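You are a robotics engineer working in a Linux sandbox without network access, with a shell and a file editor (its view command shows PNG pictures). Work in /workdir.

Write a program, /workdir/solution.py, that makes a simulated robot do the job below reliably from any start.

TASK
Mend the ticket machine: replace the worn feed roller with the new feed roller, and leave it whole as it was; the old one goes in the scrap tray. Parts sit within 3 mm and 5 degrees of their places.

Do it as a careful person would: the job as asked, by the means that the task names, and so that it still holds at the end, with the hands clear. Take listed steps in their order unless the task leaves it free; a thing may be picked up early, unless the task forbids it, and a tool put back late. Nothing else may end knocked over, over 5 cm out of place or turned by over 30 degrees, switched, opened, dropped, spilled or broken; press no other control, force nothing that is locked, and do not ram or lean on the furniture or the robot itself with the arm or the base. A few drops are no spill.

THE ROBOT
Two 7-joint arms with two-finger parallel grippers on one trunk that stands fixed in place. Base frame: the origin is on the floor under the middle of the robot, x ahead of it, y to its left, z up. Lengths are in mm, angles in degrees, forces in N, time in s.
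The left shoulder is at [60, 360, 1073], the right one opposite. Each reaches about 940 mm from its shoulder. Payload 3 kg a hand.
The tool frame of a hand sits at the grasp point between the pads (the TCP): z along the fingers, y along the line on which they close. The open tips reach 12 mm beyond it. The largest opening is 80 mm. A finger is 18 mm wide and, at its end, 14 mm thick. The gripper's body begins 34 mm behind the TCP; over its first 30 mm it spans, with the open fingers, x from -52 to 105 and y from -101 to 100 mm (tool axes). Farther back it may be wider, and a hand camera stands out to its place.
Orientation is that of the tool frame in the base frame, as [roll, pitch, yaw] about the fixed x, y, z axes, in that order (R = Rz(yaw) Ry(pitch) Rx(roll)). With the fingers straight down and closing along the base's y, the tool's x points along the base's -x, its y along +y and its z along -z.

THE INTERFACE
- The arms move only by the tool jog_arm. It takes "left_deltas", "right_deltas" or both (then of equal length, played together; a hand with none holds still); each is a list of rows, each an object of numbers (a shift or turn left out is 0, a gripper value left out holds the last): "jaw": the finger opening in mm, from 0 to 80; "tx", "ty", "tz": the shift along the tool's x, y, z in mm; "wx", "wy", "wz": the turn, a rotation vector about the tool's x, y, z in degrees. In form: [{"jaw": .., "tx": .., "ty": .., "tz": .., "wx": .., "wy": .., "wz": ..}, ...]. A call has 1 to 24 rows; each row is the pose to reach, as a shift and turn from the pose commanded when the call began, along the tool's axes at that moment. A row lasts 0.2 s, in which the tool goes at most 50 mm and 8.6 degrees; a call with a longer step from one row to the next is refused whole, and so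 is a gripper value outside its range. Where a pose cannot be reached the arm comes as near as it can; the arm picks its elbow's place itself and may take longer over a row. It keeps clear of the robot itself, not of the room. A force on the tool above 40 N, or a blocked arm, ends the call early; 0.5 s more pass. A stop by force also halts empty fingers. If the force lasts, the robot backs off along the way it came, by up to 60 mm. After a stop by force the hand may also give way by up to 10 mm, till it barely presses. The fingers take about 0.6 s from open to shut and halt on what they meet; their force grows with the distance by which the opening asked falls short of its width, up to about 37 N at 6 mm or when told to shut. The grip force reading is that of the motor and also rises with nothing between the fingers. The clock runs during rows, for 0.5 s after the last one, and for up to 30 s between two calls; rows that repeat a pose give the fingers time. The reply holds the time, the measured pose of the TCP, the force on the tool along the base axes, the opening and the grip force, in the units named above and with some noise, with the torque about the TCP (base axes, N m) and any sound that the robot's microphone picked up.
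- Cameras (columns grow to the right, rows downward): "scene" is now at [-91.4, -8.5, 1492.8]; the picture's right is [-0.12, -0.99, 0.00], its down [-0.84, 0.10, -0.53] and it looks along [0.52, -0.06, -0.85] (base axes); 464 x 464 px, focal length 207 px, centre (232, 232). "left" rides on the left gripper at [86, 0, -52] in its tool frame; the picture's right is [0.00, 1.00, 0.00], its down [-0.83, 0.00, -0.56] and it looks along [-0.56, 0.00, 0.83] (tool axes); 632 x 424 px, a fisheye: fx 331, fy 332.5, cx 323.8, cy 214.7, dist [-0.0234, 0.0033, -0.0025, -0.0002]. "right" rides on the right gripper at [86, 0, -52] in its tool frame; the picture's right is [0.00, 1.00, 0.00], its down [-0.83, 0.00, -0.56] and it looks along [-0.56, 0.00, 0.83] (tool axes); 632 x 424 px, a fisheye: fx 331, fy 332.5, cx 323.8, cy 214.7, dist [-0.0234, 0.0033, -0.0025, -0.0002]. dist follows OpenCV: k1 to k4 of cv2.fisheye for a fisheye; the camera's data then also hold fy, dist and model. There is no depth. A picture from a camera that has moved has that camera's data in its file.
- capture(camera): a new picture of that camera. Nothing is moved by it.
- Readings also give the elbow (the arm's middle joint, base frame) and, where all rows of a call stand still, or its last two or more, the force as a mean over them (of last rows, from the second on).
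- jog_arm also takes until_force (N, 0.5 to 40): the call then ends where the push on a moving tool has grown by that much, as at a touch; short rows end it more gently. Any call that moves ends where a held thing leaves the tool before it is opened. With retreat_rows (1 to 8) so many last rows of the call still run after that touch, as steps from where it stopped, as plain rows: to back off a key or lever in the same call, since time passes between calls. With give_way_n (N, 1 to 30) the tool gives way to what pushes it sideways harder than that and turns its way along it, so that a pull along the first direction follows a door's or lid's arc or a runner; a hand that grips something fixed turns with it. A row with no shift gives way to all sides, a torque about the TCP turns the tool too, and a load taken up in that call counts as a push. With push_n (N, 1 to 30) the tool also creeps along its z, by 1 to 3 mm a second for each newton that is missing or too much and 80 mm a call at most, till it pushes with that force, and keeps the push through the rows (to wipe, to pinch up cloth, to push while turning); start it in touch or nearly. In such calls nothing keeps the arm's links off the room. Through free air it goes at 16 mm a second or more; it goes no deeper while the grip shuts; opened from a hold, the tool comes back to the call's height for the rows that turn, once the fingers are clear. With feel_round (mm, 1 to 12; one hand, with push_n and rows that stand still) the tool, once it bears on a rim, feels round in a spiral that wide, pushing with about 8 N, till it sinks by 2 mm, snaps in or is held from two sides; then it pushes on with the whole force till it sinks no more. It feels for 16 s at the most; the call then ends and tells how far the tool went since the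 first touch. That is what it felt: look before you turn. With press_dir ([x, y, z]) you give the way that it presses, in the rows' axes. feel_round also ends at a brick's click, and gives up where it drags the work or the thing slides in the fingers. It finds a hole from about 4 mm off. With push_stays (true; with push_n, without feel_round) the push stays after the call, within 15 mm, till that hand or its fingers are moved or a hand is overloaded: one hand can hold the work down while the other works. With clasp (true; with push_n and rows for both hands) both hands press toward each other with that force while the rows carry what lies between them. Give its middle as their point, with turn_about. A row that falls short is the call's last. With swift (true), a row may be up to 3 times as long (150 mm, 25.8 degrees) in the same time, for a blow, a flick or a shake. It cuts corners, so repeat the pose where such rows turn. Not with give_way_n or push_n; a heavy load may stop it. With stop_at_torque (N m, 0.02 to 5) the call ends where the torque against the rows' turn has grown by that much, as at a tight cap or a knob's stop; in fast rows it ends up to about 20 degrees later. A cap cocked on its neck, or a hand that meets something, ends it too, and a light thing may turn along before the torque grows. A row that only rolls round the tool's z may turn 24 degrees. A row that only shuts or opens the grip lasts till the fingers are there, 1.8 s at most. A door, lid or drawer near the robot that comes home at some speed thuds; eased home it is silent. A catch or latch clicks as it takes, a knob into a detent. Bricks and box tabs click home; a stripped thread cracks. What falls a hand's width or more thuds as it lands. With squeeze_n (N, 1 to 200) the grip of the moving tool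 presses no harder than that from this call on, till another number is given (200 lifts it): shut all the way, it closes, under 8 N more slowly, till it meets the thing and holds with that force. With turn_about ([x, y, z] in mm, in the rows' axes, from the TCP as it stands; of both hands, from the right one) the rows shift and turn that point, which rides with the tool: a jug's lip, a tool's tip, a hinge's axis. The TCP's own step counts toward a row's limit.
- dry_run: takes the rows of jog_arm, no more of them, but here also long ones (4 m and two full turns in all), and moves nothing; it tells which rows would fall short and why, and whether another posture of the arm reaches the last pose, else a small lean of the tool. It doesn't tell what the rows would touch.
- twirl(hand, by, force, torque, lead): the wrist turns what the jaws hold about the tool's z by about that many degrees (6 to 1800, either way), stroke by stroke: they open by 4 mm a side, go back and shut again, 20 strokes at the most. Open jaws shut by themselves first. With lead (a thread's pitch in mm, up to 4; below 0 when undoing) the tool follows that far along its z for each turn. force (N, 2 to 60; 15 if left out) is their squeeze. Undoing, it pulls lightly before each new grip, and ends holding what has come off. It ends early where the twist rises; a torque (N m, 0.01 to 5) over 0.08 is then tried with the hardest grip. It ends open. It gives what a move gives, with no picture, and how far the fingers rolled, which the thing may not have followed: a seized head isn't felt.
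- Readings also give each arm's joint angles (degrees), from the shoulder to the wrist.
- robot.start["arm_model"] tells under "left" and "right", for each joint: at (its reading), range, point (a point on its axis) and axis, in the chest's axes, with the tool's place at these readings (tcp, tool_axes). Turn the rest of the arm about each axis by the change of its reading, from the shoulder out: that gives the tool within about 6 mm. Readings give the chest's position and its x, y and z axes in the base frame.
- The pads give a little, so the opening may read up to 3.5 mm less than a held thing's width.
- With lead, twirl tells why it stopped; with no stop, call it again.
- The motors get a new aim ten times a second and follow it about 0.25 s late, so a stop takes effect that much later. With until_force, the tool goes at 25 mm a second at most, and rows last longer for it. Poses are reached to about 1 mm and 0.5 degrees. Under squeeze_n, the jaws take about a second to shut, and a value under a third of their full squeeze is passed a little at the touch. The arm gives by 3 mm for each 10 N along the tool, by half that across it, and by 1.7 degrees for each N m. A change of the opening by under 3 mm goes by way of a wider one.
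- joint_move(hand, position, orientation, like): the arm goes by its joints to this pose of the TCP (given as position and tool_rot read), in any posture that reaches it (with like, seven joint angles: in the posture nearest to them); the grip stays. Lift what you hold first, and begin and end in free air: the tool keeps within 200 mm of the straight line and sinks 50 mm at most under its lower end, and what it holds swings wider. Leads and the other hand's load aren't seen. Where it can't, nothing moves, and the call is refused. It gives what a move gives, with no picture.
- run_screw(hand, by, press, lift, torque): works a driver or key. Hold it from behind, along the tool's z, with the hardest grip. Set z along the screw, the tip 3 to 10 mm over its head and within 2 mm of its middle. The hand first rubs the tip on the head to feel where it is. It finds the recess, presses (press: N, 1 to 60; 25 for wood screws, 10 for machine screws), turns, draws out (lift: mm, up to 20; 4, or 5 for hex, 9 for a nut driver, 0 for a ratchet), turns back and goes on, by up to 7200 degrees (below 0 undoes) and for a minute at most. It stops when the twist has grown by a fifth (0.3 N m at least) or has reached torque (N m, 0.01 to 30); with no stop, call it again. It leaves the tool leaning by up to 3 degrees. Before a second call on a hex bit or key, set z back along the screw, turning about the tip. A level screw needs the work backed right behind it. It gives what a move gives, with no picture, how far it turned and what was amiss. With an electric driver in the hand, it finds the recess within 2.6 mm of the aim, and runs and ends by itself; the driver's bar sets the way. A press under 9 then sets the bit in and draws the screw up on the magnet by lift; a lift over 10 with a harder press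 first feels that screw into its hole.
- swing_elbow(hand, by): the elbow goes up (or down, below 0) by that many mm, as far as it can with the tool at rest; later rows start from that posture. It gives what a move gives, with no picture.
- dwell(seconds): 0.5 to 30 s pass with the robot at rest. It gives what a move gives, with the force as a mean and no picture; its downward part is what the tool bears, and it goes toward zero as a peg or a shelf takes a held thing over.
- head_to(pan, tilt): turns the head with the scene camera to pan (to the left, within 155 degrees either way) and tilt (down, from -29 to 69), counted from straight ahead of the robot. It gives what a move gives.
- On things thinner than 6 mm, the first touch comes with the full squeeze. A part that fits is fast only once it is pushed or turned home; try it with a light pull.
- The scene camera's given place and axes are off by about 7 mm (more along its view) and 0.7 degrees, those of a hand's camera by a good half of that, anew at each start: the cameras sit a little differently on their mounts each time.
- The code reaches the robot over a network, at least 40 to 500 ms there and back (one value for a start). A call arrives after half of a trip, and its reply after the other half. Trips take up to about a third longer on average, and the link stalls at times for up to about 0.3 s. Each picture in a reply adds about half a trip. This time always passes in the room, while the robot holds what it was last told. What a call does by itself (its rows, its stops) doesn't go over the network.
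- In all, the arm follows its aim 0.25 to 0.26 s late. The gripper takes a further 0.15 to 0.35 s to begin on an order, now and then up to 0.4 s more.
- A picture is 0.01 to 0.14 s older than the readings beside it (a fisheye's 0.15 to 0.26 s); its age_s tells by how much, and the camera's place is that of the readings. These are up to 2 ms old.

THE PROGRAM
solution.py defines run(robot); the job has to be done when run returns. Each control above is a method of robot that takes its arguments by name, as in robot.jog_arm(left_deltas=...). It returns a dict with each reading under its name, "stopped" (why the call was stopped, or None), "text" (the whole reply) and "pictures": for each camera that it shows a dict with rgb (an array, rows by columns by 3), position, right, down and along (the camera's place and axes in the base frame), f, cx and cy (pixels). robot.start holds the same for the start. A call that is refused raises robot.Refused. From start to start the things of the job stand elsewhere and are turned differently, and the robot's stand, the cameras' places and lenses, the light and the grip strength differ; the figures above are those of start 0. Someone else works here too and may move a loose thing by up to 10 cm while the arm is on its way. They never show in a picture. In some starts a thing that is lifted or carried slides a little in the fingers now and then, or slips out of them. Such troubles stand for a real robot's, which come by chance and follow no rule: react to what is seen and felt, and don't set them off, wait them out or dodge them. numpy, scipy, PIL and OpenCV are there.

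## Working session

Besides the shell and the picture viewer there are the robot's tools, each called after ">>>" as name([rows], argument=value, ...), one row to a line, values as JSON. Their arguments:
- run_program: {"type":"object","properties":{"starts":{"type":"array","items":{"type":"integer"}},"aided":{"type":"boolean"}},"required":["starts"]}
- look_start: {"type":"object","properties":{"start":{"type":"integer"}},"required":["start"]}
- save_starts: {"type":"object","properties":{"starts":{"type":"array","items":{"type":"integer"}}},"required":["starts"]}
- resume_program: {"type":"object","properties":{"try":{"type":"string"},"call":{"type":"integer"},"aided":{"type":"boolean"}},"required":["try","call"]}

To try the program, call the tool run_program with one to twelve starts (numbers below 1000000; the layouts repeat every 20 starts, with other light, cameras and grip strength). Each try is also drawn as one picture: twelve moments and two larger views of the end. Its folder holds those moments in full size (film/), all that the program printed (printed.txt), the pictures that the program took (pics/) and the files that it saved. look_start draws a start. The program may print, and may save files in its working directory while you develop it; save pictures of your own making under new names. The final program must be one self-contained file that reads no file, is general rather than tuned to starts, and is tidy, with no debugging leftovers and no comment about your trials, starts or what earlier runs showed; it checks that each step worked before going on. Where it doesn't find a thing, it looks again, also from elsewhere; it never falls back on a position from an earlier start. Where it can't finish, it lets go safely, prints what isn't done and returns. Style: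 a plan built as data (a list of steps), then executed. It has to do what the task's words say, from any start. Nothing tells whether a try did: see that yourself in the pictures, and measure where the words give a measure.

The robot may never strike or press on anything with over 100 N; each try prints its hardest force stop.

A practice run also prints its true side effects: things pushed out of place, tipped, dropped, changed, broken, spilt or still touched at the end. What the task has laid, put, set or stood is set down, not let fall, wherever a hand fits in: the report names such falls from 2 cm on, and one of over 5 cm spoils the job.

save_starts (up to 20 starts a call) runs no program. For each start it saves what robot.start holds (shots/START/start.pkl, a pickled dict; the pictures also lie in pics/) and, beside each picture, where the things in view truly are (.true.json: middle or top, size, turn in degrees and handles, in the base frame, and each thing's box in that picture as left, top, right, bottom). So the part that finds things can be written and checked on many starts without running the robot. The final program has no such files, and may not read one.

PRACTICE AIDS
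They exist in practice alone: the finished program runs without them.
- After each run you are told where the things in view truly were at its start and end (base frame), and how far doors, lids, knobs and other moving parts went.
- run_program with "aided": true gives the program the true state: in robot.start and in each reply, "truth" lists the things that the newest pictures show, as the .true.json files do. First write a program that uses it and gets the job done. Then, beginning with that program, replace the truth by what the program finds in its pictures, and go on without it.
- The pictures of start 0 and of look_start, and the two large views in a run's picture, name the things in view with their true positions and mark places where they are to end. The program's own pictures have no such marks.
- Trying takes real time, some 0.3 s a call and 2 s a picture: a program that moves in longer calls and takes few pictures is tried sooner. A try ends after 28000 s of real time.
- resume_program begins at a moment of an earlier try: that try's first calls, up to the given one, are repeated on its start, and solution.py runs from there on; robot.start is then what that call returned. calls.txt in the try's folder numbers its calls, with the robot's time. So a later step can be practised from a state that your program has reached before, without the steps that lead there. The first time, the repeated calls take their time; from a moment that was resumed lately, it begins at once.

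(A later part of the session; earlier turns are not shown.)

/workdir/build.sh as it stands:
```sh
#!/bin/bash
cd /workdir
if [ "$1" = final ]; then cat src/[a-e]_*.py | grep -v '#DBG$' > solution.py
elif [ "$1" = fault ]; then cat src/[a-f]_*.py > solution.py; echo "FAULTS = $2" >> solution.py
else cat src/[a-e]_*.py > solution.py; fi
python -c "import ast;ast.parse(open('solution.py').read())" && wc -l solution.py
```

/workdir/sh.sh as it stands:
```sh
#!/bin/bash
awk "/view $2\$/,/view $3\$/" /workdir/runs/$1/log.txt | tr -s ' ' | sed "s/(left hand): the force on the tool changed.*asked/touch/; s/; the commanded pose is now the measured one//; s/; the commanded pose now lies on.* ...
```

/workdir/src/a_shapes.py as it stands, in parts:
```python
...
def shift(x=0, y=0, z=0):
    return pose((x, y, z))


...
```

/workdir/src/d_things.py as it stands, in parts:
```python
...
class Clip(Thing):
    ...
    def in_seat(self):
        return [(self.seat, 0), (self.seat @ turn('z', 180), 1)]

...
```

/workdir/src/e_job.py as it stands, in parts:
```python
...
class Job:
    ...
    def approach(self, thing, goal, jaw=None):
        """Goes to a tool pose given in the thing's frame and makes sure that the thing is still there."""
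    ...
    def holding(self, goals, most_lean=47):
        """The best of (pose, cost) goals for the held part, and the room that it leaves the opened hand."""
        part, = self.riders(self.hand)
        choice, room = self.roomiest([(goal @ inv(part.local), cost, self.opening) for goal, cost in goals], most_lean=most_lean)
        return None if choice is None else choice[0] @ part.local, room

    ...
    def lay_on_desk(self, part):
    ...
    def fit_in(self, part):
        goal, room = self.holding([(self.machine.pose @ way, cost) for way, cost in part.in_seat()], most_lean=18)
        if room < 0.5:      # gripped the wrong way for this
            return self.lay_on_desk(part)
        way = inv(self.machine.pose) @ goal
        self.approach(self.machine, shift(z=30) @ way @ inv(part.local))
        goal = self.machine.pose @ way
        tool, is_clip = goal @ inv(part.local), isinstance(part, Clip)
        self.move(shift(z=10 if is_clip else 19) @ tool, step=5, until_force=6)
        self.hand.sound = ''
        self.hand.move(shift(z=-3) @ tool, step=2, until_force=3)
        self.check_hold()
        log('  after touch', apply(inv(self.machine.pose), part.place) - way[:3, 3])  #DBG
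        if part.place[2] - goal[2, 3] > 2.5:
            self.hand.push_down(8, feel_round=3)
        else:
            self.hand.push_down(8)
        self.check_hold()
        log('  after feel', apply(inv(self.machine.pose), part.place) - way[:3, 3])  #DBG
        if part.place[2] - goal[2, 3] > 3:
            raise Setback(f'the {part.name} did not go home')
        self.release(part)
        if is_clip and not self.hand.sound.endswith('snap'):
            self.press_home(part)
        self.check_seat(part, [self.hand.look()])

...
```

>>> run_program(starts=[20,21,22,23])

```text
start 20: the program ran to its end; ended at 290 s after 117 calls; force stops 0; side effects: none; picture: runs/014_start20/film.png
truly, at the start (base frame, mm): ticket machine middle [386.0, -154.0, 824.0], turned -97.0 degrees; new feed roller middle [412.0, -46.0, 799.0], turned -90.0 degrees; bearing clip middle [358.0, -100.0, 846.0], turned -97.0 degrees; bearing clip middle [346.0, -199.0, 846.0], turned -97.0 degrees; worn feed roller middle [352.0, -144.0, 831.0], turned -7.0 degrees; kiosk scrap top [389.0, 51.0, 784.0], turned -62.0 degrees; rubber stamp middle [660.0, -410.0, 909.0], turned -80.0 degrees; ink pad middle [680.0, -550.0, 878.0], turned -90.0 degrees; parcel scale middle [695.0, -140.0, 970.0], turned -90.0 degrees; parcel scale tare button middle [576.0, -200.0, 844.0], slid to -0.0 (shut 0.0, open 2.0); marker pen middle [600.0, -720.0, 879.0], turned -20.0 degrees; scrap tray middle [389.0, 51.0, 791.0], turned -62.0 degrees; stapler arm middle [920.0, -471.0, 911.0], turned to -0.0 degrees (shut 0.0, open 9.0)
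truly, at the end (base frame, mm): ticket machine middle [387.0, -154.0, 824.0], turned -97.0 degrees; new feed roller middle [352.0, -145.0, 831.0], turned -7.0 degrees; bearing clip middle [358.0, -100.0, 846.0], turned -97.0 degrees; bearing clip middle [346.0, -199.0, 846.0], turned -98.0 degrees; worn feed roller middle [390.0, 51.0, 793.0], turned -62.0 degrees; kiosk scrap top [390.0, 51.0, 784.0], turned -62.0 degrees; scrap tray middle [390.0, 51.0, 791.0], turned -62.0 degrees; rubber stamp middle [660.0, -410.0, 909.0], turned -80.0 degrees; ink pad middle [680.0, -550.0, 878.0], turned -90.0 degrees; marker pen middle [600.0, -720.0, 879.0], turned -20.0 degrees; parcel scale tare button middle [576.0, -200.0, 844.0], slid to -0.0 (shut 0.0, open 2.0); parcel scale middle [695.0, -140.0, 970.0], turned -90.0 degrees
truly, parts that move: parcel scale tare button slides from 0 (shut) to 2 (open) mm: -0 at the start, -0 to -0 on the way, -0 at the end; stapler arm turns from 0 (shut) to 9 (open) degrees: -0 at the start, -0 to -0 on the way, -0 at the end
Done: the new roller is clipped in, and the worn one is in the scrap tray.

start 21: the program ran to its end; ended at 255 s after 116 calls; force stops 0; side effects: none; picture: runs/014_start21/film.png
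truly, at the start (base frame, mm): ticket machine middle [545.0, -51.0, 824.0], turned -95.0 degrees; new feed roller middle [562.0, 54.0, 799.0], turned -90.0 degrees; bearing clip middle [514.0, 1.0, 846.0], turned -95.0 degrees; bearing clip middle [505.0, -97.0, 846.0], turned -95.0 degrees; worn feed roller middle [510.0, -43.0, 831.0], turned -167.0 degrees; kiosk scrap top [606.0, 166.0, 784.0], turned -90.0 degrees; rubber stamp middle [810.0, -310.0, 909.0], turned -80.0 degrees; parcel scale tare button middle [726.0, -100.0, 844.0], slid to -0.0 (shut 0.0, open 2.0); scrap tray middle [606.0, 166.0, 791.0], turned -90.0 degrees; ink pad middle [830.0, -450.0, 878.0], turned -90.0 degrees; parcel scale middle [845.0, -40.0, 970.0], turned -90.0 degrees; marker pen middle [750.0, -620.0, 879.0], turned -20.0 degrees
truly, at the end (base frame, mm): ticket machine middle [545.0, -51.0, 824.0], turned -95.0 degrees; new feed roller middle [510.0, -43.0, 831.0], turned -5.0 degrees; bearing clip middle [514.0, 1.0, 846.0], turned -95.0 degrees; bearing clip middle [505.0, -97.0, 846.0], turned -95.0 degrees; worn feed roller middle [605.0, 167.0, 793.0], turned 91.0 degrees; kiosk scrap top [606.0, 166.0, 784.0], turned -90.0 degrees; scrap tray middle [606.0, 166.0, 791.0], turned -90.0 degrees; parcel scale middle [845.0, -40.0, 970.0], turned -90.0 degrees; parcel scale tare button middle [726.0, -100.0, 844.0], slid to -0.0 (shut 0.0, open 2.0)
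truly, parts that move: parcel scale tare button slides from 0 (shut) to 2 (open) mm: -0 at the start, -0 to -0 on the way, -0 at the end
Done: the new roller is clipped in, and the worn one is in the scrap tray.

start 22: the program ran to its end; ended at 227 s after 112 calls; force stops 0; side effects: none; picture: runs/014_start22/film.png
truly, at the start (base frame, mm): ticket machine middle [462.0, -110.0, 824.0], turned -87.0 degrees; new feed roller middle [462.0, 4.0, 799.0], turned -90.0 degrees; bearing clip middle [424.0, -62.0, 846.0], turned -87.0 degrees; bearing clip middle [430.0, -161.0, 846.0], turned -87.0 degrees; worn feed roller middle [426.0, -107.0, 831.0], turned 3.0 degrees; kiosk scrap top [482.0, 106.0, 784.0], turned -97.0 degrees; rubber stamp middle [710.0, -360.0, 909.0], turned -80.0 degrees; parcel scale tare button middle [626.0, -150.0, 844.0], slid to -0.0 (shut 0.0, open 2.0); scrap tray middle [482.0, 106.0, 791.0], turned -97.0 degrees; ink pad middle [730.0, -500.0, 878.0], turned -90.0 degrees; parcel scale middle [745.0, -90.0, 970.0], turned -90.0 degrees
truly, at the end (base frame, mm): ticket machine middle [462.0, -110.0, 824.0], turned -87.0 degrees; new feed roller middle [427.0, -107.0, 831.0], turned -177.0 degrees; bearing clip middle [425.0, -62.0, 846.0], turned -87.0 degrees; bearing clip middle [430.0, -161.0, 846.0], turned -87.0 degrees; worn feed roller middle [481.0, 104.0, 793.0], turned 83.0 degrees; kiosk scrap top [482.0, 106.0, 784.0], turned -97.0 degrees; scrap tray middle [482.0, 106.0, 791.0], turned -97.0 degrees; parcel scale tare button middle [626.0, -150.0, 844.0], slid to -0.0 (shut 0.0, open 2.0); parcel scale middle [745.0, -90.0, 970.0], turned -90.0 degrees; marker pen middle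 [650.0, -670.0, 879.0], turned -20.0 degrees; ink pad middle [730.0, -500.0, 878.0], turned -90.0 degrees; rubber stamp middle [710.0, -360.0, 909.0], turned -80.0 degrees
truly, parts that move: parcel scale tare button slides from 0 (shut) to 2 (open) mm: -0 at the start, -0 to -0 on the way, -0 at the end
Done: the new roller is clipped in, and the worn one is in the scrap tray.

start 23: the program ran to its end; ended at 228 s after 112 calls; force stops 0; side effects: none; picture: runs/014_start23/film.png
truly, at the start (base frame, mm): ticket machine middle [377.0, -65.0, 824.0], turned -86.0 degrees; new feed roller middle [362.0, 54.0, 799.0], turned -90.0 degrees; bearing clip middle [339.0, -18.0, 846.0], turned -86.0 degrees; bearing clip middle [346.0, -117.0, 846.0], turned -86.0 degrees; worn feed roller middle [341.0, -63.0, 831.0], turned 4.0 degrees; kiosk scrap top [346.0, 162.0, 784.0], turned -101.0 degrees; rubber stamp middle [610.0, -310.0, 909.0], turned -80.0 degrees; ink pad middle [630.0, -450.0, 878.0], turned -90.0 degrees; parcel scale tare button middle [526.0, -100.0, 844.0], slid to -0.0 (shut 0.0, open 2.0); parcel scale middle [645.0, -40.0, 970.0], turned -90.0 degrees; stapler arm middle [870.0, -372.0, 911.0], turned to -0.0 degrees (shut 0.0, open 9.0); stapler middle [870.0, -370.0, 886.0], turned -75.0 degrees; scrap tray middle [346.0, 162.0, 791.0], turned -101.0 degrees; marker pen middle [550.0, -620.0, 879.0], turned -20.0 degrees
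truly, at the end (base frame, mm): ticket machine middle [376.0, -65.0, 824.0], turned -86.0 degrees; new feed roller middle [341.0, -63.0, 831.0], turned -176.0 degrees; bearing clip middle [338.0, -18.0, 846.0], turned -86.0 degrees; bearing clip middle [345.0, -117.0, 846.0], turned -86.0 degrees; worn feed roller middle [346.0, 161.0, 792.0], turned 79.0 degrees; kiosk scrap top [346.0, 162.0, 784.0], turned -101.0 degrees; scrap tray middle [346.0, 162.0, 791.0], turned -101.0 degrees; marker pen middle [550.0, -620.0, 879.0], turned -20.0 degrees; ink pad middle [630.0, -450.0, 878.0], turned -90.0 degrees; rubber stamp middle [610.0, -310.0, 909.0], turned -80.0 degrees; parcel scale tare button middle [526.0, -100.0, 844.0], slid to -0.0 (shut 0.0, open 2.0); parcel scale middle [645.0, -40.0, 970.0], turned -90.0 degrees; calculator middle [670.0, -720.0, 880.0], turned -98.0 degrees
truly, parts that move: parcel scale tare button slides from 0 (shut) to 2 (open) mm: -0 at the start, -0 to -0 on the way, -0 at the end; stapler arm turns from 0 (shut) to 9 (open) degrees: -0 at the start, -0 to -0 on the way, -0 at the end
Done: the new roller is clipped in, and the worn one is in the scrap tray.
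```

```bash
cd /workdir && python digest.py 014; for s in 20 21 22 23; do echo; awk '/see that every/,0' runs/014_start$s/log.txt | grep -v '   jog' | tr -s ' '; done
```

```text
== runs/014_start20
v27  measure 0.86 change [ 0.48 -1.02 0.82 -0.26 -11.79 -0.39] held gear side clip [ 357.8 -100.7 874.9] yaw -6.9 lean 12
v27  ! press 
v27  ! pressed snap
== runs/014_start21
v27  ! press 
v27  ! pressed snap
== runs/014_start22
== runs/014_start23

see that every part is in its place
 view 29
 view 30
 view 31
 measure 0.85 change [-0.23 0.13 0. 0. 0. -0.16] ticket machine [ 386.6 -154. 824.7] yaw -7.4 lean 0
 measure 0.85 change [-0. 0. 0. 0. 0. -0.] ticket machine [ 386.6 -154. 824.7] yaw -7.4 lean 0
 seat 0.89 [ 0.26 0.21 -0.02 0.91 -0.17 0.17] gear side clip [ 358.3 -100.4 846.7] yaw -7.4 lean 0
 measure 0.85 change [-0. 0. 0. 0. 0. -0.] ticket machine [ 386.6 -154. 824.7] yaw -7.4 lean 0
 seat 0.99 [ 0.15 -0.05 0.02 -1.75 -0.02 -0.19] far side clip [ 345.5 -198.6 846.7] yaw -7.4 lean 0
 measure 0.85 change [ 0. -0. 0. 0. 0. 0.] ticket machine [ 386.6 -154. 824.7] yaw -7.4 lean 0
 seat 0.75 [-0.12 -0.17 -0.82 0.54 0.02 -0.07] new roller [ 352.5 -144.6 831.7] yaw -7.4 lean 90
 view 32
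 view 33
 view 34
 measure 0.76 change [ 0.91 -0.24 0. 0. 0. 0.01] scrap tray [389.6 50.9 791.7] yaw -61.5 lean 0
 measure 0.91 change [-0.1 -0.1 -0.17 0.47 -0.03 -0.01] worn roller [390. 50.9 793.5] yaw -61.8 lean 89

see that every part is in its place
 view 29
 view 30
 view 31
 measure 0.9 change [-0.16 0.16 0. 0. 0. -0.06] ticket machine [544.6 -50.9 824.4] yaw -5.1 lean 0
 measure 0.9 change [-0. 0. 0. 0. 0. -0.] ticket machine [544.6 -50.9 824.4] yaw -5.1 lean 0
 seat 0.94 [ 0.1 0.12 -0.07 0.79 -0.31 0.03] gear side clip [514.1 1.5 846.4] yaw -5.1 lean 0
 measure 0.9 change [ 0. -0. 0. 0. 0. 0.] ticket machine [544.6 -50.9 824.4] yaw -5.1 lean 0
 seat 1.0 [ 0.04 -0.17 -0.13 -1.72 0.19 -0.09] far side clip [505.4 -97.1 846.4] yaw -5.1 lean 0
 measure 0.9 change [-0. 0. 0. 0. 0. -0.] ticket machine [544.6 -50.9 824.4] yaw -5.1 lean 0
 seat 0.82 [ 0.02 -0.03 -0.45 0.01 0.02 -0.05] new roller [510.2 -42.8 831.4] yaw -5.1 lean 90
 view 32
 view 33
 view 34
 measure 0.83 change [ 0.75 0.63 0. 0. 0. -0.08] scrap tray [605.4 166.1 791.4] yaw -89.5 lean 0
 measure 0.94 change [-0.25 -0.23 0.02 -0.31 0.04 0.09] worn roller [605.2 167. 793. ] yaw 90.7 lean 90

see that every part is in its place
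 view 29
 view 30
 view 31
 measure 0.88 change [ 0.19 0.21 0. 0. 0. -0.06] ticket machine [ 462.5 -109.9 824.3] yaw 2.5 lean 0
 measure 0.88 change [ 0. 0. 0. 0. 0. -0.] ticket machine [ 462.5 -109.9 824.3] yaw 2.5 lean 0
 seat 0.9 [-0.27 0.14 0.02 0.63 0.12 0.13] gear side clip [425.3 -62. 846.3] yaw 2.5 lean 0
 measure 0.88 change [ 0. 0. 0. 0. 0. -0.] ticket machine [ 462.5 -109.9 824.3] yaw 2.5 lean 0
 seat 1.0 [-0.2 -0.02 -0.24 -1.45 0.16 -0.06] far side clip [ 429.7 -160.9 846.3] yaw 2.5 lean 0
 measure 0.88 change [0. 0. 0. 0. 0. 0.] ticket machine [ 462.5 -109.9 824.3] yaw 2.5 lean 0
 seat 0.82 [ 0.25 -0.68 -0.87 0.25 -0.01 0.06] new roller [ 427.3 -106.5 831.3] yaw 2.5 lean 90
 view 32
 view 33
 view 34
 measure 0.82 change [-0.02 -0.05 0. 0. 0. -0.02] scrap tray [481.3 105.6 791.3] yaw 83.1 lean 0
 measure 0.95 change [-0.22 0.09 -0.28 -0.63 -0. -0.01] worn roller [480.9 104.3 792.5] yaw 83.2 lean 90

see that every part is in its place
 view 29
 view 30
 view 31
 measure 0.86 change [0.22 0.1 0. 0. 0. 0.04] ticket machine [376.4 -65.1 823.9] yaw 3.8 lean 0
 measure 0.86 change [0. 0. 0. 0. 0. 0.] ticket machine [376.4 -65.1 823.9] yaw 3.8 lean 0
 seat 0.92 [-0.31 0.11 0.2 0.66 -0.13 -0.12] gear side clip [338.2 -18. 845.9] yaw 3.8 lean 0
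 measure 0.86 change [-0. 0. 0. 0. 0. -0.] ticket machine [376.4 -65.1 823.9] yaw 3.8 lean 0
 seat 0.99 [-0.42 0.2 0.35 -1.53 0.24 -0.48] far side clip [ 344.8 -116.8 845.9] yaw 3.8 lean 0
 measure 0.86 change [ 0. -0. 0. 0. 0. 0.] ticket machine [376.4 -65.1 823.9] yaw 3.8 lean 0
 seat 0.82 [ 0.27 -0.5 -0.26 0.15 0.03 -0.1 ] new roller [341.2 -62.4 830.9] yaw 3.8 lean 90
 view 32
 view 33
 view 34
 measure 0.75 change [-0.04 0.3 0. 0. 0. -0.02] scrap tray [345.6 161.4 790.9] yaw 78.6 lean 0
 measure 0.93 change [ 0.14 0.58 -0.67 0.18 0.06 0.13] worn roller [345.8 161.5 791.8] yaw 78.8 lean 89
```

```bash
cd /workdir && ./sh.sh 014_start20 26 28 230; echo; ./sh.sh 014_start21 26 28 230; echo; grep -h -B3 -A1 'after feel' runs/014_start2[0-3]/log.txt | grep -v 'view\|^--' | tr -s ' ' | sed "s/(left hand): the force on the tool changed.*asked/touch/; s/; the commanded pose is now the measured one//; s/; the commanded pose now lies on.*got//; s/err \[[^]]*\]//; s/'press_dir': \[[^]]*\]//" | cut -c1-210
```

```text
 view 26
 measure 1.0 change [-0.39 0.02 -0.24 0.1 0.03 0.03] held gear side clip [356.2 150.2 814.1] yaw 0.2 lean 1
 roomiest 1.0 2.3 (0, -97, 49)
 jog 16 None {} t 227.7 at [ 357.6 -100. 880.2] -97.0  F [-1.0, -0.3, 0.2] gap 32.9 
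 view 27
 measure 0.86 change [ 0.48 -1.02 0.82 -0.26 -11.79 -0.39] held gear side clip [ 357.8 -100.7 874.9] yaw -6.9 lean 12
 measure 0.91 change [ 0.17 0.08 0. 0. 0. -0.22] ticket machine [ 386.5 -154.1 824.7] yaw -7.4 lean 0
 jog 5 None {'until_force': 6} t 231.4 at [ 357.3 -101.2 863.1] -97.3  F [0.6, 0.0, -0.1] gap 32.9 
 jog 8 None {'until_force': 3} t 233.3 at [ 357.7 -100.9 858.6] -97.3  F [0.7, 0.0, 0.6] gap 32.9 stopped in row 4 touch 
 after touch [-0.08 -0. 6.51]
 jog 6 None {'push_n': 8, , 'feel_round': 3} t 238.9 at [ 358.2 -103.5 851.7] -97.3  F [-0.4, -0.2, 1.4] gap 32.9 stopped in row 6 (left hand): it sank and bears again, or is held from two sides 
 after feel [ 0.73 -2.52 -0.39]
 jog 4 49 {} t 240.9 at [ 358.2 -103.5 851.8] -97.3  F [-0.5, -0.6, -0.6] gap 48.8 
 jog 5 None {} t 242.8 at [ 357.4 -111.7 891.3] -97.3  F [0.0, 1.0, 0.2] gap 48.8 
 ! press 
 jog 2 0 {} t 244.7 at [ 358.4 -103.3 876.9] -97.3  F [-0.3, 0.2, 0.5] gap 0.0 
 jog 10 None {'until_force': 3} t 247.0 at [ 358.7 -103.2 870.2] -97.3  F [-0.2, -0.6, 0.9] gap 0.0 stopped in row 7 touch snap
 jog 6 None {'push_n': 9, } t 249.2 at [ 358.7 -103.4 870. ] -97.3  F [-2.6, 3.0, 9.7] gap 0.0 
 jog 4 None {} t 251.0 at [ 358.4 -103.6 890.3] -97.3  F [-0.1, -0.2, 1.1] gap 0.0 
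 ! pressed snap
 view 28

 view 26
 measure 1.0 change [ 0.52 0.32 -0.49 0.08 1.62 0.01] held gear side clip [514.4 264.5 814.6] yaw -0.2 lean 1
 roomiest 1.0 2.4 (1, -95, 49)
 jog 17 None {} t 200.5 at [514.7 0.8 880.2] -95.0  F [-0.7, 1.3, 0.3] gap 32.9 
 view 27
 measure 0.93 change [-0.06 -0.01 0.09 0.06 -1.2 0.01] held gear side clip [514.9 1.7 875.2] yaw -5.0 lean 1
 measure 0.86 change [-0.04 0.09 0. 0. 0. -0.14] ticket machine [545. -51.1 824.4] yaw -5.2 lean 0
 jog 5 None {'until_force': 6} t 203.7 at [514. -0.1 860.9] -95.0  F [-0.1, 0.6, -0.5] gap 32.9 
 jog 8 None {'until_force': 3} t 205.2 at [515.2 -0.4 857.1] -95.5  F [0.1, 0.1, -0.3] gap 32.9 stopped in row 4 touch 
 after touch [ 0.89 -0.7 5.7 ]
 jog 6 None {'push_n': 8, , 'feel_round': 3} t 208.9 at [514. 0.2 851. ] -95.2  F [0.2, 0.5, 0.2] gap 32.9 stopped in row 6 (left hand): it sank and bears again, or is held from two sides 
 after feel [-0.4 -0.22 -0.4 ]
 jog 4 49 {} t 210.6 at [514. 0.2 851. ] -95.2  F [-1.0, -0.5, -0.3] gap 48.8 
 jog 5 None {} t 212.3 at [514.2 0.5 891.7] -95.1  F [-0.2, -0.6, -0.1] gap 48.8 
 ! press 
 jog 2 0 {} t 214.0 at [514.3 1.5 875.5] -95.2  F [0.9, -0.1, -0.4] gap 0.0 
 jog 9 None {'until_force': 3} t 216.3 at [514.2 0.7 868.6] -95.2  F [-0.6, -1.0, 0.1] gap 0.0 stopped in row 8 touch snap
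 jog 6 None {'push_n': 9, } t 218.2 at [514.3 0.7 868.6] -95.1  F [-2.8, 2.3, 9.5] gap 0.0 
 jog 5 None {} t 220.0 at [514.3 1.3 888.1] -95.2  F [-0.4, -0.1, 0.3] gap 0.0 
 ! pressed snap
 view 28

 jog 12 None {'until_force': 3} t 163.6 at [ 354.5 -125.5 837.9] -97.4  F [1.3, -0.1, 0.8] gap 16.1 stopped in row 12 touch 
 after touch [-0.48 0.02 -0.51]
 jog 6 None {'push_n': 8, } t 165.8 at [ 354.8 -125.9 837.8] -97.5  F [0.4, 1.5, 6.6] gap 16.1 
 after feel [-0.17 -0.34 -0.61]
 jog 4 25 {} t 168.4 at [ 354.6 -126. 837.9] -97.4  F [0.2, -1.0, -0.2] gap 24.9 
 jog 8 None {'until_force': 3} t 199.9 at [ 344.7 -198.7 858. ] -97.4  F [-0.1, -0.5, 1.0] gap 32.5 stopped in row 4 touch 
 after touch [-1.13 0.4 6.21]
 jog 6 None {'push_n': 8, , 'feel_round': 3} t 202.6 at [ 345.7 -198.7 852. ] -97.6  F [0.3, -0.7, 0.6] gap 32.5 stopped in row 6 (left hand): it sank and bears again, or is held from two sides snap
 after feel [-0.15 0.58 0.21]
 jog 4 49 {} t 204.8 at [ 345.7 -198.7 852.1] -97.6  F [0.4, 0.1, 0.0] gap 48.6 
 jog 8 None {'until_force': 3} t 233.3 at [ 357.7 -100.9 858.6] -97.3  F [0.7, 0.0, 0.6] gap 32.9 stopped in row 4 touch 
 after touch [-0.08 -0. 6.51]
 jog 6 None {'push_n': 8, , 'feel_round': 3} t 238.9 at [ 358.2 -103.5 851.7] -97.3  F [-0.4, -0.2, 1.4] gap 32.9 stopped in row 6 (left hand): it sank and bears again, or is held from two sides 
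 after feel [ 0.73 -2.52 -0.39]
 jog 4 49 {} t 240.9 at [ 358.2 -103.5 851.8] -97.3  F [-0.5, -0.6, -0.6] gap 48.8 
 jog 12 None {'until_force': 3} t 143.9 at [512.3 -23.7 836.8] -95.1  F [-0.1, 0.0, 1.0] gap 15.8 stopped in row 11 touch 
 after touch [ 0.29 0.13 -0.12]
 jog 6 None {'push_n': 8, } t 145.8 at [512.6 -24.1 836.4] -95.3  F [-3.6, 3.2, 8.3] gap 15.8 
 after feel [ 0.55 -0.26 -0.43]
 jog 4 25 {} t 148.2 at [512.5 -24.1 836.5] -95.3  F [0.8, -1.0, 0.3] gap 24.8 
 jog 8 None {'until_force': 3} t 176.1 at [505.5 -97.1 851.5] -95.3  F [0.7, -1.4, -0.5] gap 33.0 stopped in row 7 touch snap
 after touch [ 0.17 0.35 -0.05]
 jog 6 None {'push_n': 8, } t 178.1 at [505.5 -97.2 851.5] -95.2  F [-2.7, 4.9, 7.3] gap 33.0 
 after feel [ 0.19 0.26 -0.05]
 jog 4 49 {} t 180.2 at [505.4 -97.2 851.5] -95.3  F [-0.6, 0.1, -0.2] gap 48.6 
 jog 8 None {'until_force': 3} t 205.2 at [515.2 -0.4 857.1] -95.5  F [0.1, 0.1, -0.3] gap 32.9 stopped in row 4 touch 
 after touch [ 0.89 -0.7 5.7 ]
 jog 6 None {'push_n': 8, , 'feel_round': 3} t 208.9 at [514. 0.2 851. ] -95.2  F [0.2, 0.5, 0.2] gap 32.9 stopped in row 6 (left hand): it sank and bears again, or is held from two sides 
 after feel [-0.4 -0.22 -0.4 ]
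 jog 4 49 {} t 210.6 at [514. 0.2 851. ] -95.2  F [-1.0, -0.5, -0.3] gap 48.8 
 jog 12 None {'until_force': 3} t 131.0 at [ 426.4 -105. 835.2] -87.2  F [0.3, -0.4, 0.6] gap 15.6 stopped in row 11 touch 
 after touch [-0.44 -0.68 -0.29]
 jog 6 None {'push_n': 8, } t 132.8 at [ 426.7 -105.2 835.1] -87.2  F [-1.0, 2.4, 9.2] gap 15.6 
 after feel [-0.14 -0.89 -0.39]
 jog 4 25 {} t 134.9 at [ 426.5 -105.1 835.2] -87.2  F [-0.2, -0.2, -0.5] gap 24.7 
 jog 8 None {'until_force': 3} t 160.5 at [ 430.9 -161.5 855.7] -87.1  F [-0.3, 0.0, 0.1] gap 33.0 stopped in row 5 touch 
 after touch [ 0.09 -0.39 5.24]
 jog 6 None {'push_n': 8, , 'feel_round': 3} t 164.0 at [ 429.6 -160.8 850.1] -87.3  F [-0.1, -0.5, 0.4] gap 33.0 stopped in row 6 (left hand): it sank and bears again, or is held from two sides snap
 after feel [-1.16 0.3 -0.35]
 jog 4 49 {} t 165.8 at [ 429.6 -160.8 850.1] -87.3  F [1.1, -0.2, -0.1] gap 48.6 
 jog 8 None {'until_force': 3} t 189.7 at [425.1 -63.7 857.1] -87.0  F [-0.8, -0.3, 1.7] gap 32.2 stopped in row 6 touch 
 after touch [0.12 0.04 3.7 ]
 jog 6 None {'push_n': 8, , 'feel_round': 3} t 191.3 at [425.1 -63.6 856. ] -87.0  F [-0.3, 0.9, -0.8] gap 32.2 stopped in row 5 (left hand): it sank and bears again, or is held from two sides snap
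 after feel [0.13 0.07 2.59]
 jog 4 49 {} t 193.1 at [425.1 -63.6 856. ] -87.0  F [0.8, -0.2, -0.1] gap 49.5 
 jog 12 None {'until_force': 3} t 129.0 at [341.5 -70. 845. ] -85.9  F [0.1, 0.3, 0.9] gap 15.4 stopped in row 6 touch 
 after touch [ 0.38 -0.64 11.06]
 jog 6 None {'push_n': 8, , 'feel_round': 3} t 131.7 at [342. -69.7 833.9] -86.0  F [0.0, 0.7, 0.2] gap 15.4 stopped in row 6 (left hand): it sank and bears again, or is held from two sides 
 after feel [ 0.91 -0.37 -0.03]
 jog 4 25 {} t 133.4 at [342. -69.7 834.1] -86.0  F [0.0, -0.3, 0.7] gap 25.5 
 jog 8 None {'until_force': 3} t 159.3 at [ 346.4 -116.6 855.9] -86.0  F [0.2, 0.3, 0.9] gap 32.8 stopped in row 5 touch 
 after touch [0.82 0.37 5.94]
 jog 6 None {'push_n': 8, , 'feel_round': 3} t 163.2 at [ 344.7 -116.4 850.1] -86.3  F [0.0, -1.3, -0.1] gap 32.8 stopped in row 6 (left hand): it sank and bears again, or is held from two sides snap
 after feel [-0.84 0.61 0.15]
 jog 4 49 {} t 165.0 at [ 344.7 -116.4 850.1] -86.3  F [-0.4, -0.6, 0.2] gap 48.4 
 jog 8 None {'until_force': 3} t 188.4 at [339.5 -18.2 857.2] -86.2  F [0.6, 0.7, 0.0] gap 32.8 stopped in row 4 touch 
 after touch [1.38 0.28 5.21]
 jog 6 None {'push_n': 8, , 'feel_round': 3} t 192.6 at [337.8 -18.3 851.4] -85.8  F [0.5, 0.3, -0.7] gap 32.8 stopped in row 6 (left hand): it sank and bears again, or is held from two sides snap
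 after feel [-0.31 0.26 -0.58]
 jog 4 49 {} t 194.4 at [337.8 -18.3 851.3] -85.8  F [0.2, -0.5, 0.3] gap 49.5 
```

```bash
cd /workdir && ./sh.sh 014_start22 26 28 230; python - <<'EOF'
def sub(f,a,b):
    s=open(f).read(); assert s.count(a)==1,(f,a,s.count(a)); open(f,'w').write(s.replace(a,b))
E='src/e_job.py'
sub(E,"""        goal, room = self.holding([(self.machine.pose @ way, cost) for way, cost in part.in_seat()], most_lean=18)
        if room < 0.5:      # gripped the wrong way for this
            return self.lay_on_desk(part)
        way = inv(self.machine.pose) @ goal
        self.approach(self.machine, shift(z=30) @ way @ inv(part.local))
        goal = self.machine.pose @ way
""","""        goal, room = self.holding([(self.machine.pose @ way, cost) for way, cost in part.in_seat()], most_lean=18)
        if room > 0.5:
            way = inv(self.machine.pose) @ goal
            self.approach(self.machine, shift(z=30) @ way @ inv(part.local))
            goal, room = self.holding([(self.machine.pose @ way, 0)], most_lean=20)
        if room <= 0.5:     # held the wrong way for this: it has to be gripped anew
            return self.lay_on_desk(part)
""")
EOF
./build.sh fault "[[('drop','worn roller',1,(0.0,0.9))],[('drop','new roller',1,(0.1,1.0))]]"
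```

```text
 view 26
 measure 1.0 change [-0.18 0.98 -0.26 -0.12 0.96 0.34] held gear side clip [490.5 209.3 813.2] yaw -0.1 lean 1
 roomiest 0.1 4.7 (1, -87, 49)
 jog 18 None {} t 185.0 at [427. -62.6 883.2] -87.5  F [-0.3, 0.8, -0.7] gap 32.8 
 view 27
 measure 1.0 change [ 0.16 0.04 -0.09 -0.01 -0.7 -0.05] held gear side clip [427. -61.6 876.1] yaw 2.4 lean 1
 measure 0.9 change [-0.53 -0.08 0. 0. 0. 0.21] ticket machine [ 462.2 -110.4 824.3] yaw 2.6 lean 0
 jog 6 None {'until_force': 6} t 187.9 at [425.5 -64.1 863.8] -87.1  F [0.8, 0.4, -0.9] gap 32.2 
 jog 8 None {'until_force': 3} t 189.7 at [425.1 -63.7 857.1] -87.0  F [-0.8, -0.3, 1.7] gap 32.2 stopped in row 6 touch 
 after touch [0.12 0.04 3.7 ]
 jog 6 None {'push_n': 8, , 'feel_round': 3} t 191.3 at [425.1 -63.6 856. ] -87.0  F [-0.3, 0.9, -0.8] gap 32.2 stopped in row 5 (left hand): it sank and bears again, or is held from two sides snap
 after feel [0.13 0.07 2.59]
 jog 4 49 {} t 193.1 at [425.1 -63.6 856. ] -87.0  F [0.8, -0.2, -0.1] gap 49.5 
 jog 5 None {} t 194.7 at [424.4 -64.8 895.5] -87.0  F [0.3, -0.4, 0.2] gap 49.5 
 view 28
1149 solution.py
```

>>> run_program(starts=[0,1,2,3], aided=true)

```text
start 0: the program ran to its end; ended at 297 s after 121 calls; force stops 0; side effects: none; picture: runs/015_start0/film.png
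truly, at the start (base frame, mm): ticket machine middle [386.0, -154.0, 824.0], turned -97.0 degrees; new feed roller middle [412.0, -46.0, 799.0], turned -90.0 degrees; bearing clip middle [358.0, -100.0, 846.0], turned -97.0 degrees; bearing clip middle [345.0, -199.0, 846.0], turned -97.0 degrees; worn feed roller middle [352.0, -144.0, 831.0], turned -7.0 degrees; kiosk scrap top [389.0, 51.0, 784.0], turned -62.0 degrees; rubber stamp middle [660.0, -410.0, 909.0], turned -80.0 degrees; ink pad middle [680.0, -550.0, 878.0], turned -90.0 degrees; parcel scale tare button middle [576.0, -200.0, 844.0], slid to -0.0 (shut 0.0, open 2.0); parcel scale middle [695.0, -140.0, 970.0], turned -90.0 degrees; scrap tray middle [389.0, 51.0, 791.0], turned -62.0 degrees; marker pen middle [600.0, -720.0, 879.0], turned -20.0 degrees; stapler arm middle [920.0, -472.0, 911.0], turned to -0.0 degrees (shut 0.0, open 9.0); stapler middle [920.0, -470.0, 886.0], turned -75.0 degrees; top supply unit drawer middle [762.0, -610.0, 744.0], slid to 0.0 (shut 0.0, open 445.0)
truly, at the end (base frame, mm): ticket machine middle [386.0, -154.0, 824.0], turned -97.0 degrees; new feed roller middle [412.0, -47.0, 799.0], turned -90.0 degrees; bearing clip middle [355.0, 151.0, 790.0], turned -90.0 degrees; bearing clip middle [431.0, 187.0, 790.0], turned -90.0 degrees; worn feed roller middle [341.0, -21.0, 789.0], turned 119.0 degrees; kiosk scrap top [389.0, 52.0, 784.0], turned -62.0 degrees; scrap tray middle [389.0, 52.0, 791.0], turned -62.0 degrees; parcel scale tare button middle [576.0, -200.0, 844.0], slid to -0.0 (shut 0.0, open 2.0); rubber stamp middle [660.0, -410.0, 909.0], turned -80.0 degrees; ink pad middle [680.0, -550.0, 878.0], turned -90.0 degrees; parcel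 scale middle [695.0, -140.0, 970.0], turned -90.0 degrees; marker pen middle [600.0, -720.0, 879.0], turned -20.0 degrees
truly, parts that move: parcel scale tare button slides from 0 (shut) to 2 (open) mm: -0 at the start, -0 to -0 on the way, -0 at the end; stapler arm turns from 0 (shut) to 9 (open) degrees: -0 at the start, -0 to -0 on the way, -0 at the end; top supply unit drawer slides from 0 (shut) to 445 (open) mm: 0 at the start, 0 to 0 on the way, 0 at the end
faults [('drop', 'worn roller', 1, (0.0, 0.9)), ('drop', 'new roller', 1, (0.1, 1.0))]
injected drop: trying again
the hand did not get where it should: trying again
the hand did not get where it should: trying again
the hand did not get where it should: trying again
the hand did not get where it should: trying again
a move was refused (row 1 steps farther than a row can; nothing moved): trying again
the hand did not get where it should: trying again
Stopped: the worn roller did not get to the tray.
Not done: lay the worn roller in the scrap tray; fit the new roller; put the far side clip back; put the gear side clip back; see that every part is in its place.

start 1: the program ran to its end; ended at 370 s after 160 calls; force stops 0; side effects: none; picture: runs/015_start1/film.png
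truly, at the start (base frame, mm): ticket machine middle [545.0, -51.0, 824.0], turned -95.0 degrees; new feed roller middle [562.0, 54.0, 799.0], turned -90.0 degrees; bearing clip middle [514.0, 1.0, 846.0], turned -95.0 degrees; bearing clip middle [505.0, -97.0, 846.0], turned -95.0 degrees; worn feed roller middle [510.0, -43.0, 831.0], turned -167.0 degrees; kiosk scrap top [606.0, 166.0, 784.0], turned -90.0 degrees; scrap tray middle [606.0, 166.0, 791.0], turned -90.0 degrees; parcel scale tare button middle [726.0, -100.0, 844.0], slid to -0.0 (shut 0.0, open 2.0); rubber stamp middle [810.0, -310.0, 909.0], turned -80.0 degrees; ink pad middle [830.0, -450.0, 878.0], turned -90.0 degrees
truly, at the end (base frame, mm): ticket machine middle [543.0, -51.0, 824.0], turned -96.0 degrees; new feed roller middle [509.0, -41.0, 831.0], turned 174.0 degrees; bearing clip middle [513.0, 2.0, 846.0], turned -96.0 degrees; bearing clip middle [504.0, -97.0, 846.0], turned -96.0 degrees; worn feed roller middle [606.0, 167.0, 792.0], turned -89.0 degrees; kiosk scrap top [606.0, 166.0, 784.0], turned -90.0 degrees; scrap tray middle [606.0, 166.0, 791.0], turned -90.0 degrees; parcel scale middle [845.0, -40.0, 970.0], turned -90.0 degrees; parcel scale tare button middle [726.0, -100.0, 844.0], slid to -0.0 (shut 0.0, open 2.0)
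truly, parts that move: parcel scale tare button slides from 0 (shut) to 2 (open) mm: -0 at the start, -0 to -0 on the way, -0 at the end
faults [('drop', 'worn roller', 1, (0.0, 0.9)), ('drop', 'new roller', 1, (0.1, 1.0))]
injected drop: trying again
injected drop: trying again
Done: the new roller is clipped in, and the worn one is in the scrap tray.

start 2: the program ran to its end; ended at 433 s after 143 calls; force stops 0; side effects: none; picture: runs/015_start2/film.png
truly, at the start (base frame, mm): ticket machine middle [462.0, -110.0, 824.0], turned -87.0 degrees; new feed roller middle [462.0, 4.0, 799.0], turned -90.0 degrees; bearing clip middle [424.0, -62.0, 846.0], turned -87.0 degrees; bearing clip middle [430.0, -161.0, 846.0], turned -87.0 degrees; worn feed roller middle [426.0, -107.0, 831.0], turned 3.0 degrees; kiosk scrap top [482.0, 106.0, 784.0], turned -97.0 degrees; rubber stamp middle [710.0, -360.0, 909.0], turned -80.0 degrees; ink pad middle [730.0, -500.0, 878.0], turned -90.0 degrees; scrap tray middle [482.0, 106.0, 791.0], turned -97.0 degrees; parcel scale tare button middle [626.0, -150.0, 844.0], slid to -0.0 (shut 0.0, open 2.0); marker pen middle [650.0, -670.0, 879.0], turned -20.0 degrees; parcel scale middle [745.0, -90.0, 970.0], turned -90.0 degrees; top supply unit drawer middle [812.0, -560.0, 744.0], slid to 0.0 (shut 0.0, open 445.0); stapler arm middle [970.0, -422.0, 911.0], turned to -0.0 degrees (shut 0.0, open 9.0); stapler middle [970.0, -420.0, 886.0], turned -75.0 degrees
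truly, at the end (base frame, mm): ticket machine middle [462.0, -110.0, 824.0], turned -87.0 degrees; new feed roller middle [462.0, 3.0, 799.0], turned -90.0 degrees; bearing clip middle [492.0, 208.0, 790.0], turned -90.0 degrees; bearing clip middle [408.0, 217.0, 790.0], turned -90.0 degrees; worn feed roller middle [481.0, 51.0, 789.0], turned 68.0 degrees; kiosk scrap top [483.0, 109.0, 784.0], turned -96.0 degrees; scrap tray middle [483.0, 109.0, 791.0], turned -96.0 degrees; parcel scale tare button middle [626.0, -150.0, 844.0], slid to -0.0 (shut 0.0, open 2.0); parcel scale middle [745.0, -90.0, 970.0], turned -90.0 degrees; marker pen middle [650.0, -670.0, 879.0], turned -20.0 degrees; ink pad middle [730.0, -500.0, 878.0], turned -90.0 degrees; rubber stamp middle [710.0, -360.0, 909.0], turned -80.0 degrees
truly, parts that move: parcel scale tare button slides from 0 (shut) to 2 (open) mm: -0 at the start, -0 to -0 on the way, -0 at the end; top supply unit drawer slides from 0 (shut) to 445 (open) mm: 0 at the start, 0 to 0 on the way, 0 at the end; stapler arm turns from 0 (shut) to 9 (open) degrees: -0 at the start, -0 to -0 on the way, -0 at the end
faults [('drop', 'worn roller', 1, (0.0, 0.9)), ('drop', 'new roller', 1, (0.1, 1.0))]
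injected drop: trying again
the hand did not get where it should: trying again
the hand did not get where it should: trying again
the hand did not get where it should: trying again
the hand did not get where it should: trying again
the hand did not get where it should: trying again
the hand did not get where it should: trying again
Stopped: the worn roller did not get to the tray.
Not done: lay the worn roller in the scrap tray; fit the new roller; put the far side clip back; put the gear side clip back; see that every part is in its place.

start 3: the program ran to its end; ended at 410 s after 138 calls; force stops 0; side effects: kiosk roller worn was dropped, not set down; picture: runs/015_start3/film.png
truly, at the start (base frame, mm): ticket machine middle [377.0, -65.0, 824.0], turned -86.0 degrees; new feed roller middle [362.0, 54.0, 799.0], turned -90.0 degrees; bearing clip middle [339.0, -18.0, 846.0], turned -86.0 degrees; bearing clip middle [346.0, -117.0, 846.0], turned -86.0 degrees; worn feed roller middle [341.0, -63.0, 831.0], turned 4.0 degrees; kiosk scrap top [346.0, 162.0, 784.0], turned -101.0 degrees; rubber stamp middle [610.0, -310.0, 909.0], turned -80.0 degrees; ink pad middle [630.0, -450.0, 878.0], turned -90.0 degrees; parcel scale tare button middle [526.0, -100.0, 844.0], slid to -0.0 (shut 0.0, open 2.0); parcel scale middle [645.0, -40.0, 970.0], turned -90.0 degrees; stapler arm middle [870.0, -371.0, 911.0], turned to -0.0 degrees (shut 0.0, open 9.0); stapler middle [870.0, -370.0, 886.0], turned -75.0 degrees; marker pen middle [550.0, -620.0, 879.0], turned -20.0 degrees; scrap tray middle [346.0, 162.0, 791.0], turned -101.0 degrees
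truly, at the end (base frame, mm): ticket machine middle [378.0, -65.0, 824.0], turned -86.0 degrees; new feed roller middle [362.0, 52.0, 799.0], turned 90.0 degrees; bearing clip middle [454.0, 244.0, 790.0], turned -90.0 degrees; bearing clip middle [374.0, 260.0, 790.0], turned -90.0 degrees; worn feed roller middle [325.0, 22.0, 789.0], turned 79.0 degrees; kiosk scrap top [346.0, 162.0, 784.0], turned -101.0 degrees; scrap tray middle [346.0, 162.0, 791.0], turned -101.0 degrees; parcel scale tare button middle [526.0, -100.0, 844.0], slid to -0.0 (shut 0.0, open 2.0); marker pen middle [550.0, -620.0, 879.0], turned -20.0 degrees; ink pad middle [630.0, -450.0, 878.0], turned -90.0 degrees; parcel scale middle [645.0, -40.0, 970.0], turned -90.0 degrees; rubber stamp middle [610.0, -310.0, 909.0], turned -80.0 degrees; calculator middle [670.0, -720.0, 880.0], turned -98.0 degrees
truly, parts that move: parcel scale tare button slides from 0 (shut) to 2 (open) mm: -0 at the start, -0 to -0 on the way, -0 at the end; stapler arm turns from 0 (shut) to 9 (open) degrees: -0 at the start, -0 to -0 on the way, -0 at the end
faults [('drop', 'worn roller', 1, (0.0, 0.9)), ('drop', 'new roller', 1, (0.1, 1.0))]
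injected drop: trying again
the hand did not get where it should: trying again
the hand did not get where it should: trying again
the hand did not get where it should: trying again
the hand did not get where it should: trying again
the hand did not get where it should: trying again
the hand did not get where it should: trying again
Stopped: the worn roller did not get to the tray.
Not done: lay the worn roller in the scrap tray; fit the new roller; put the far side clip back; put the gear side clip back; see that every part is in its place.
```

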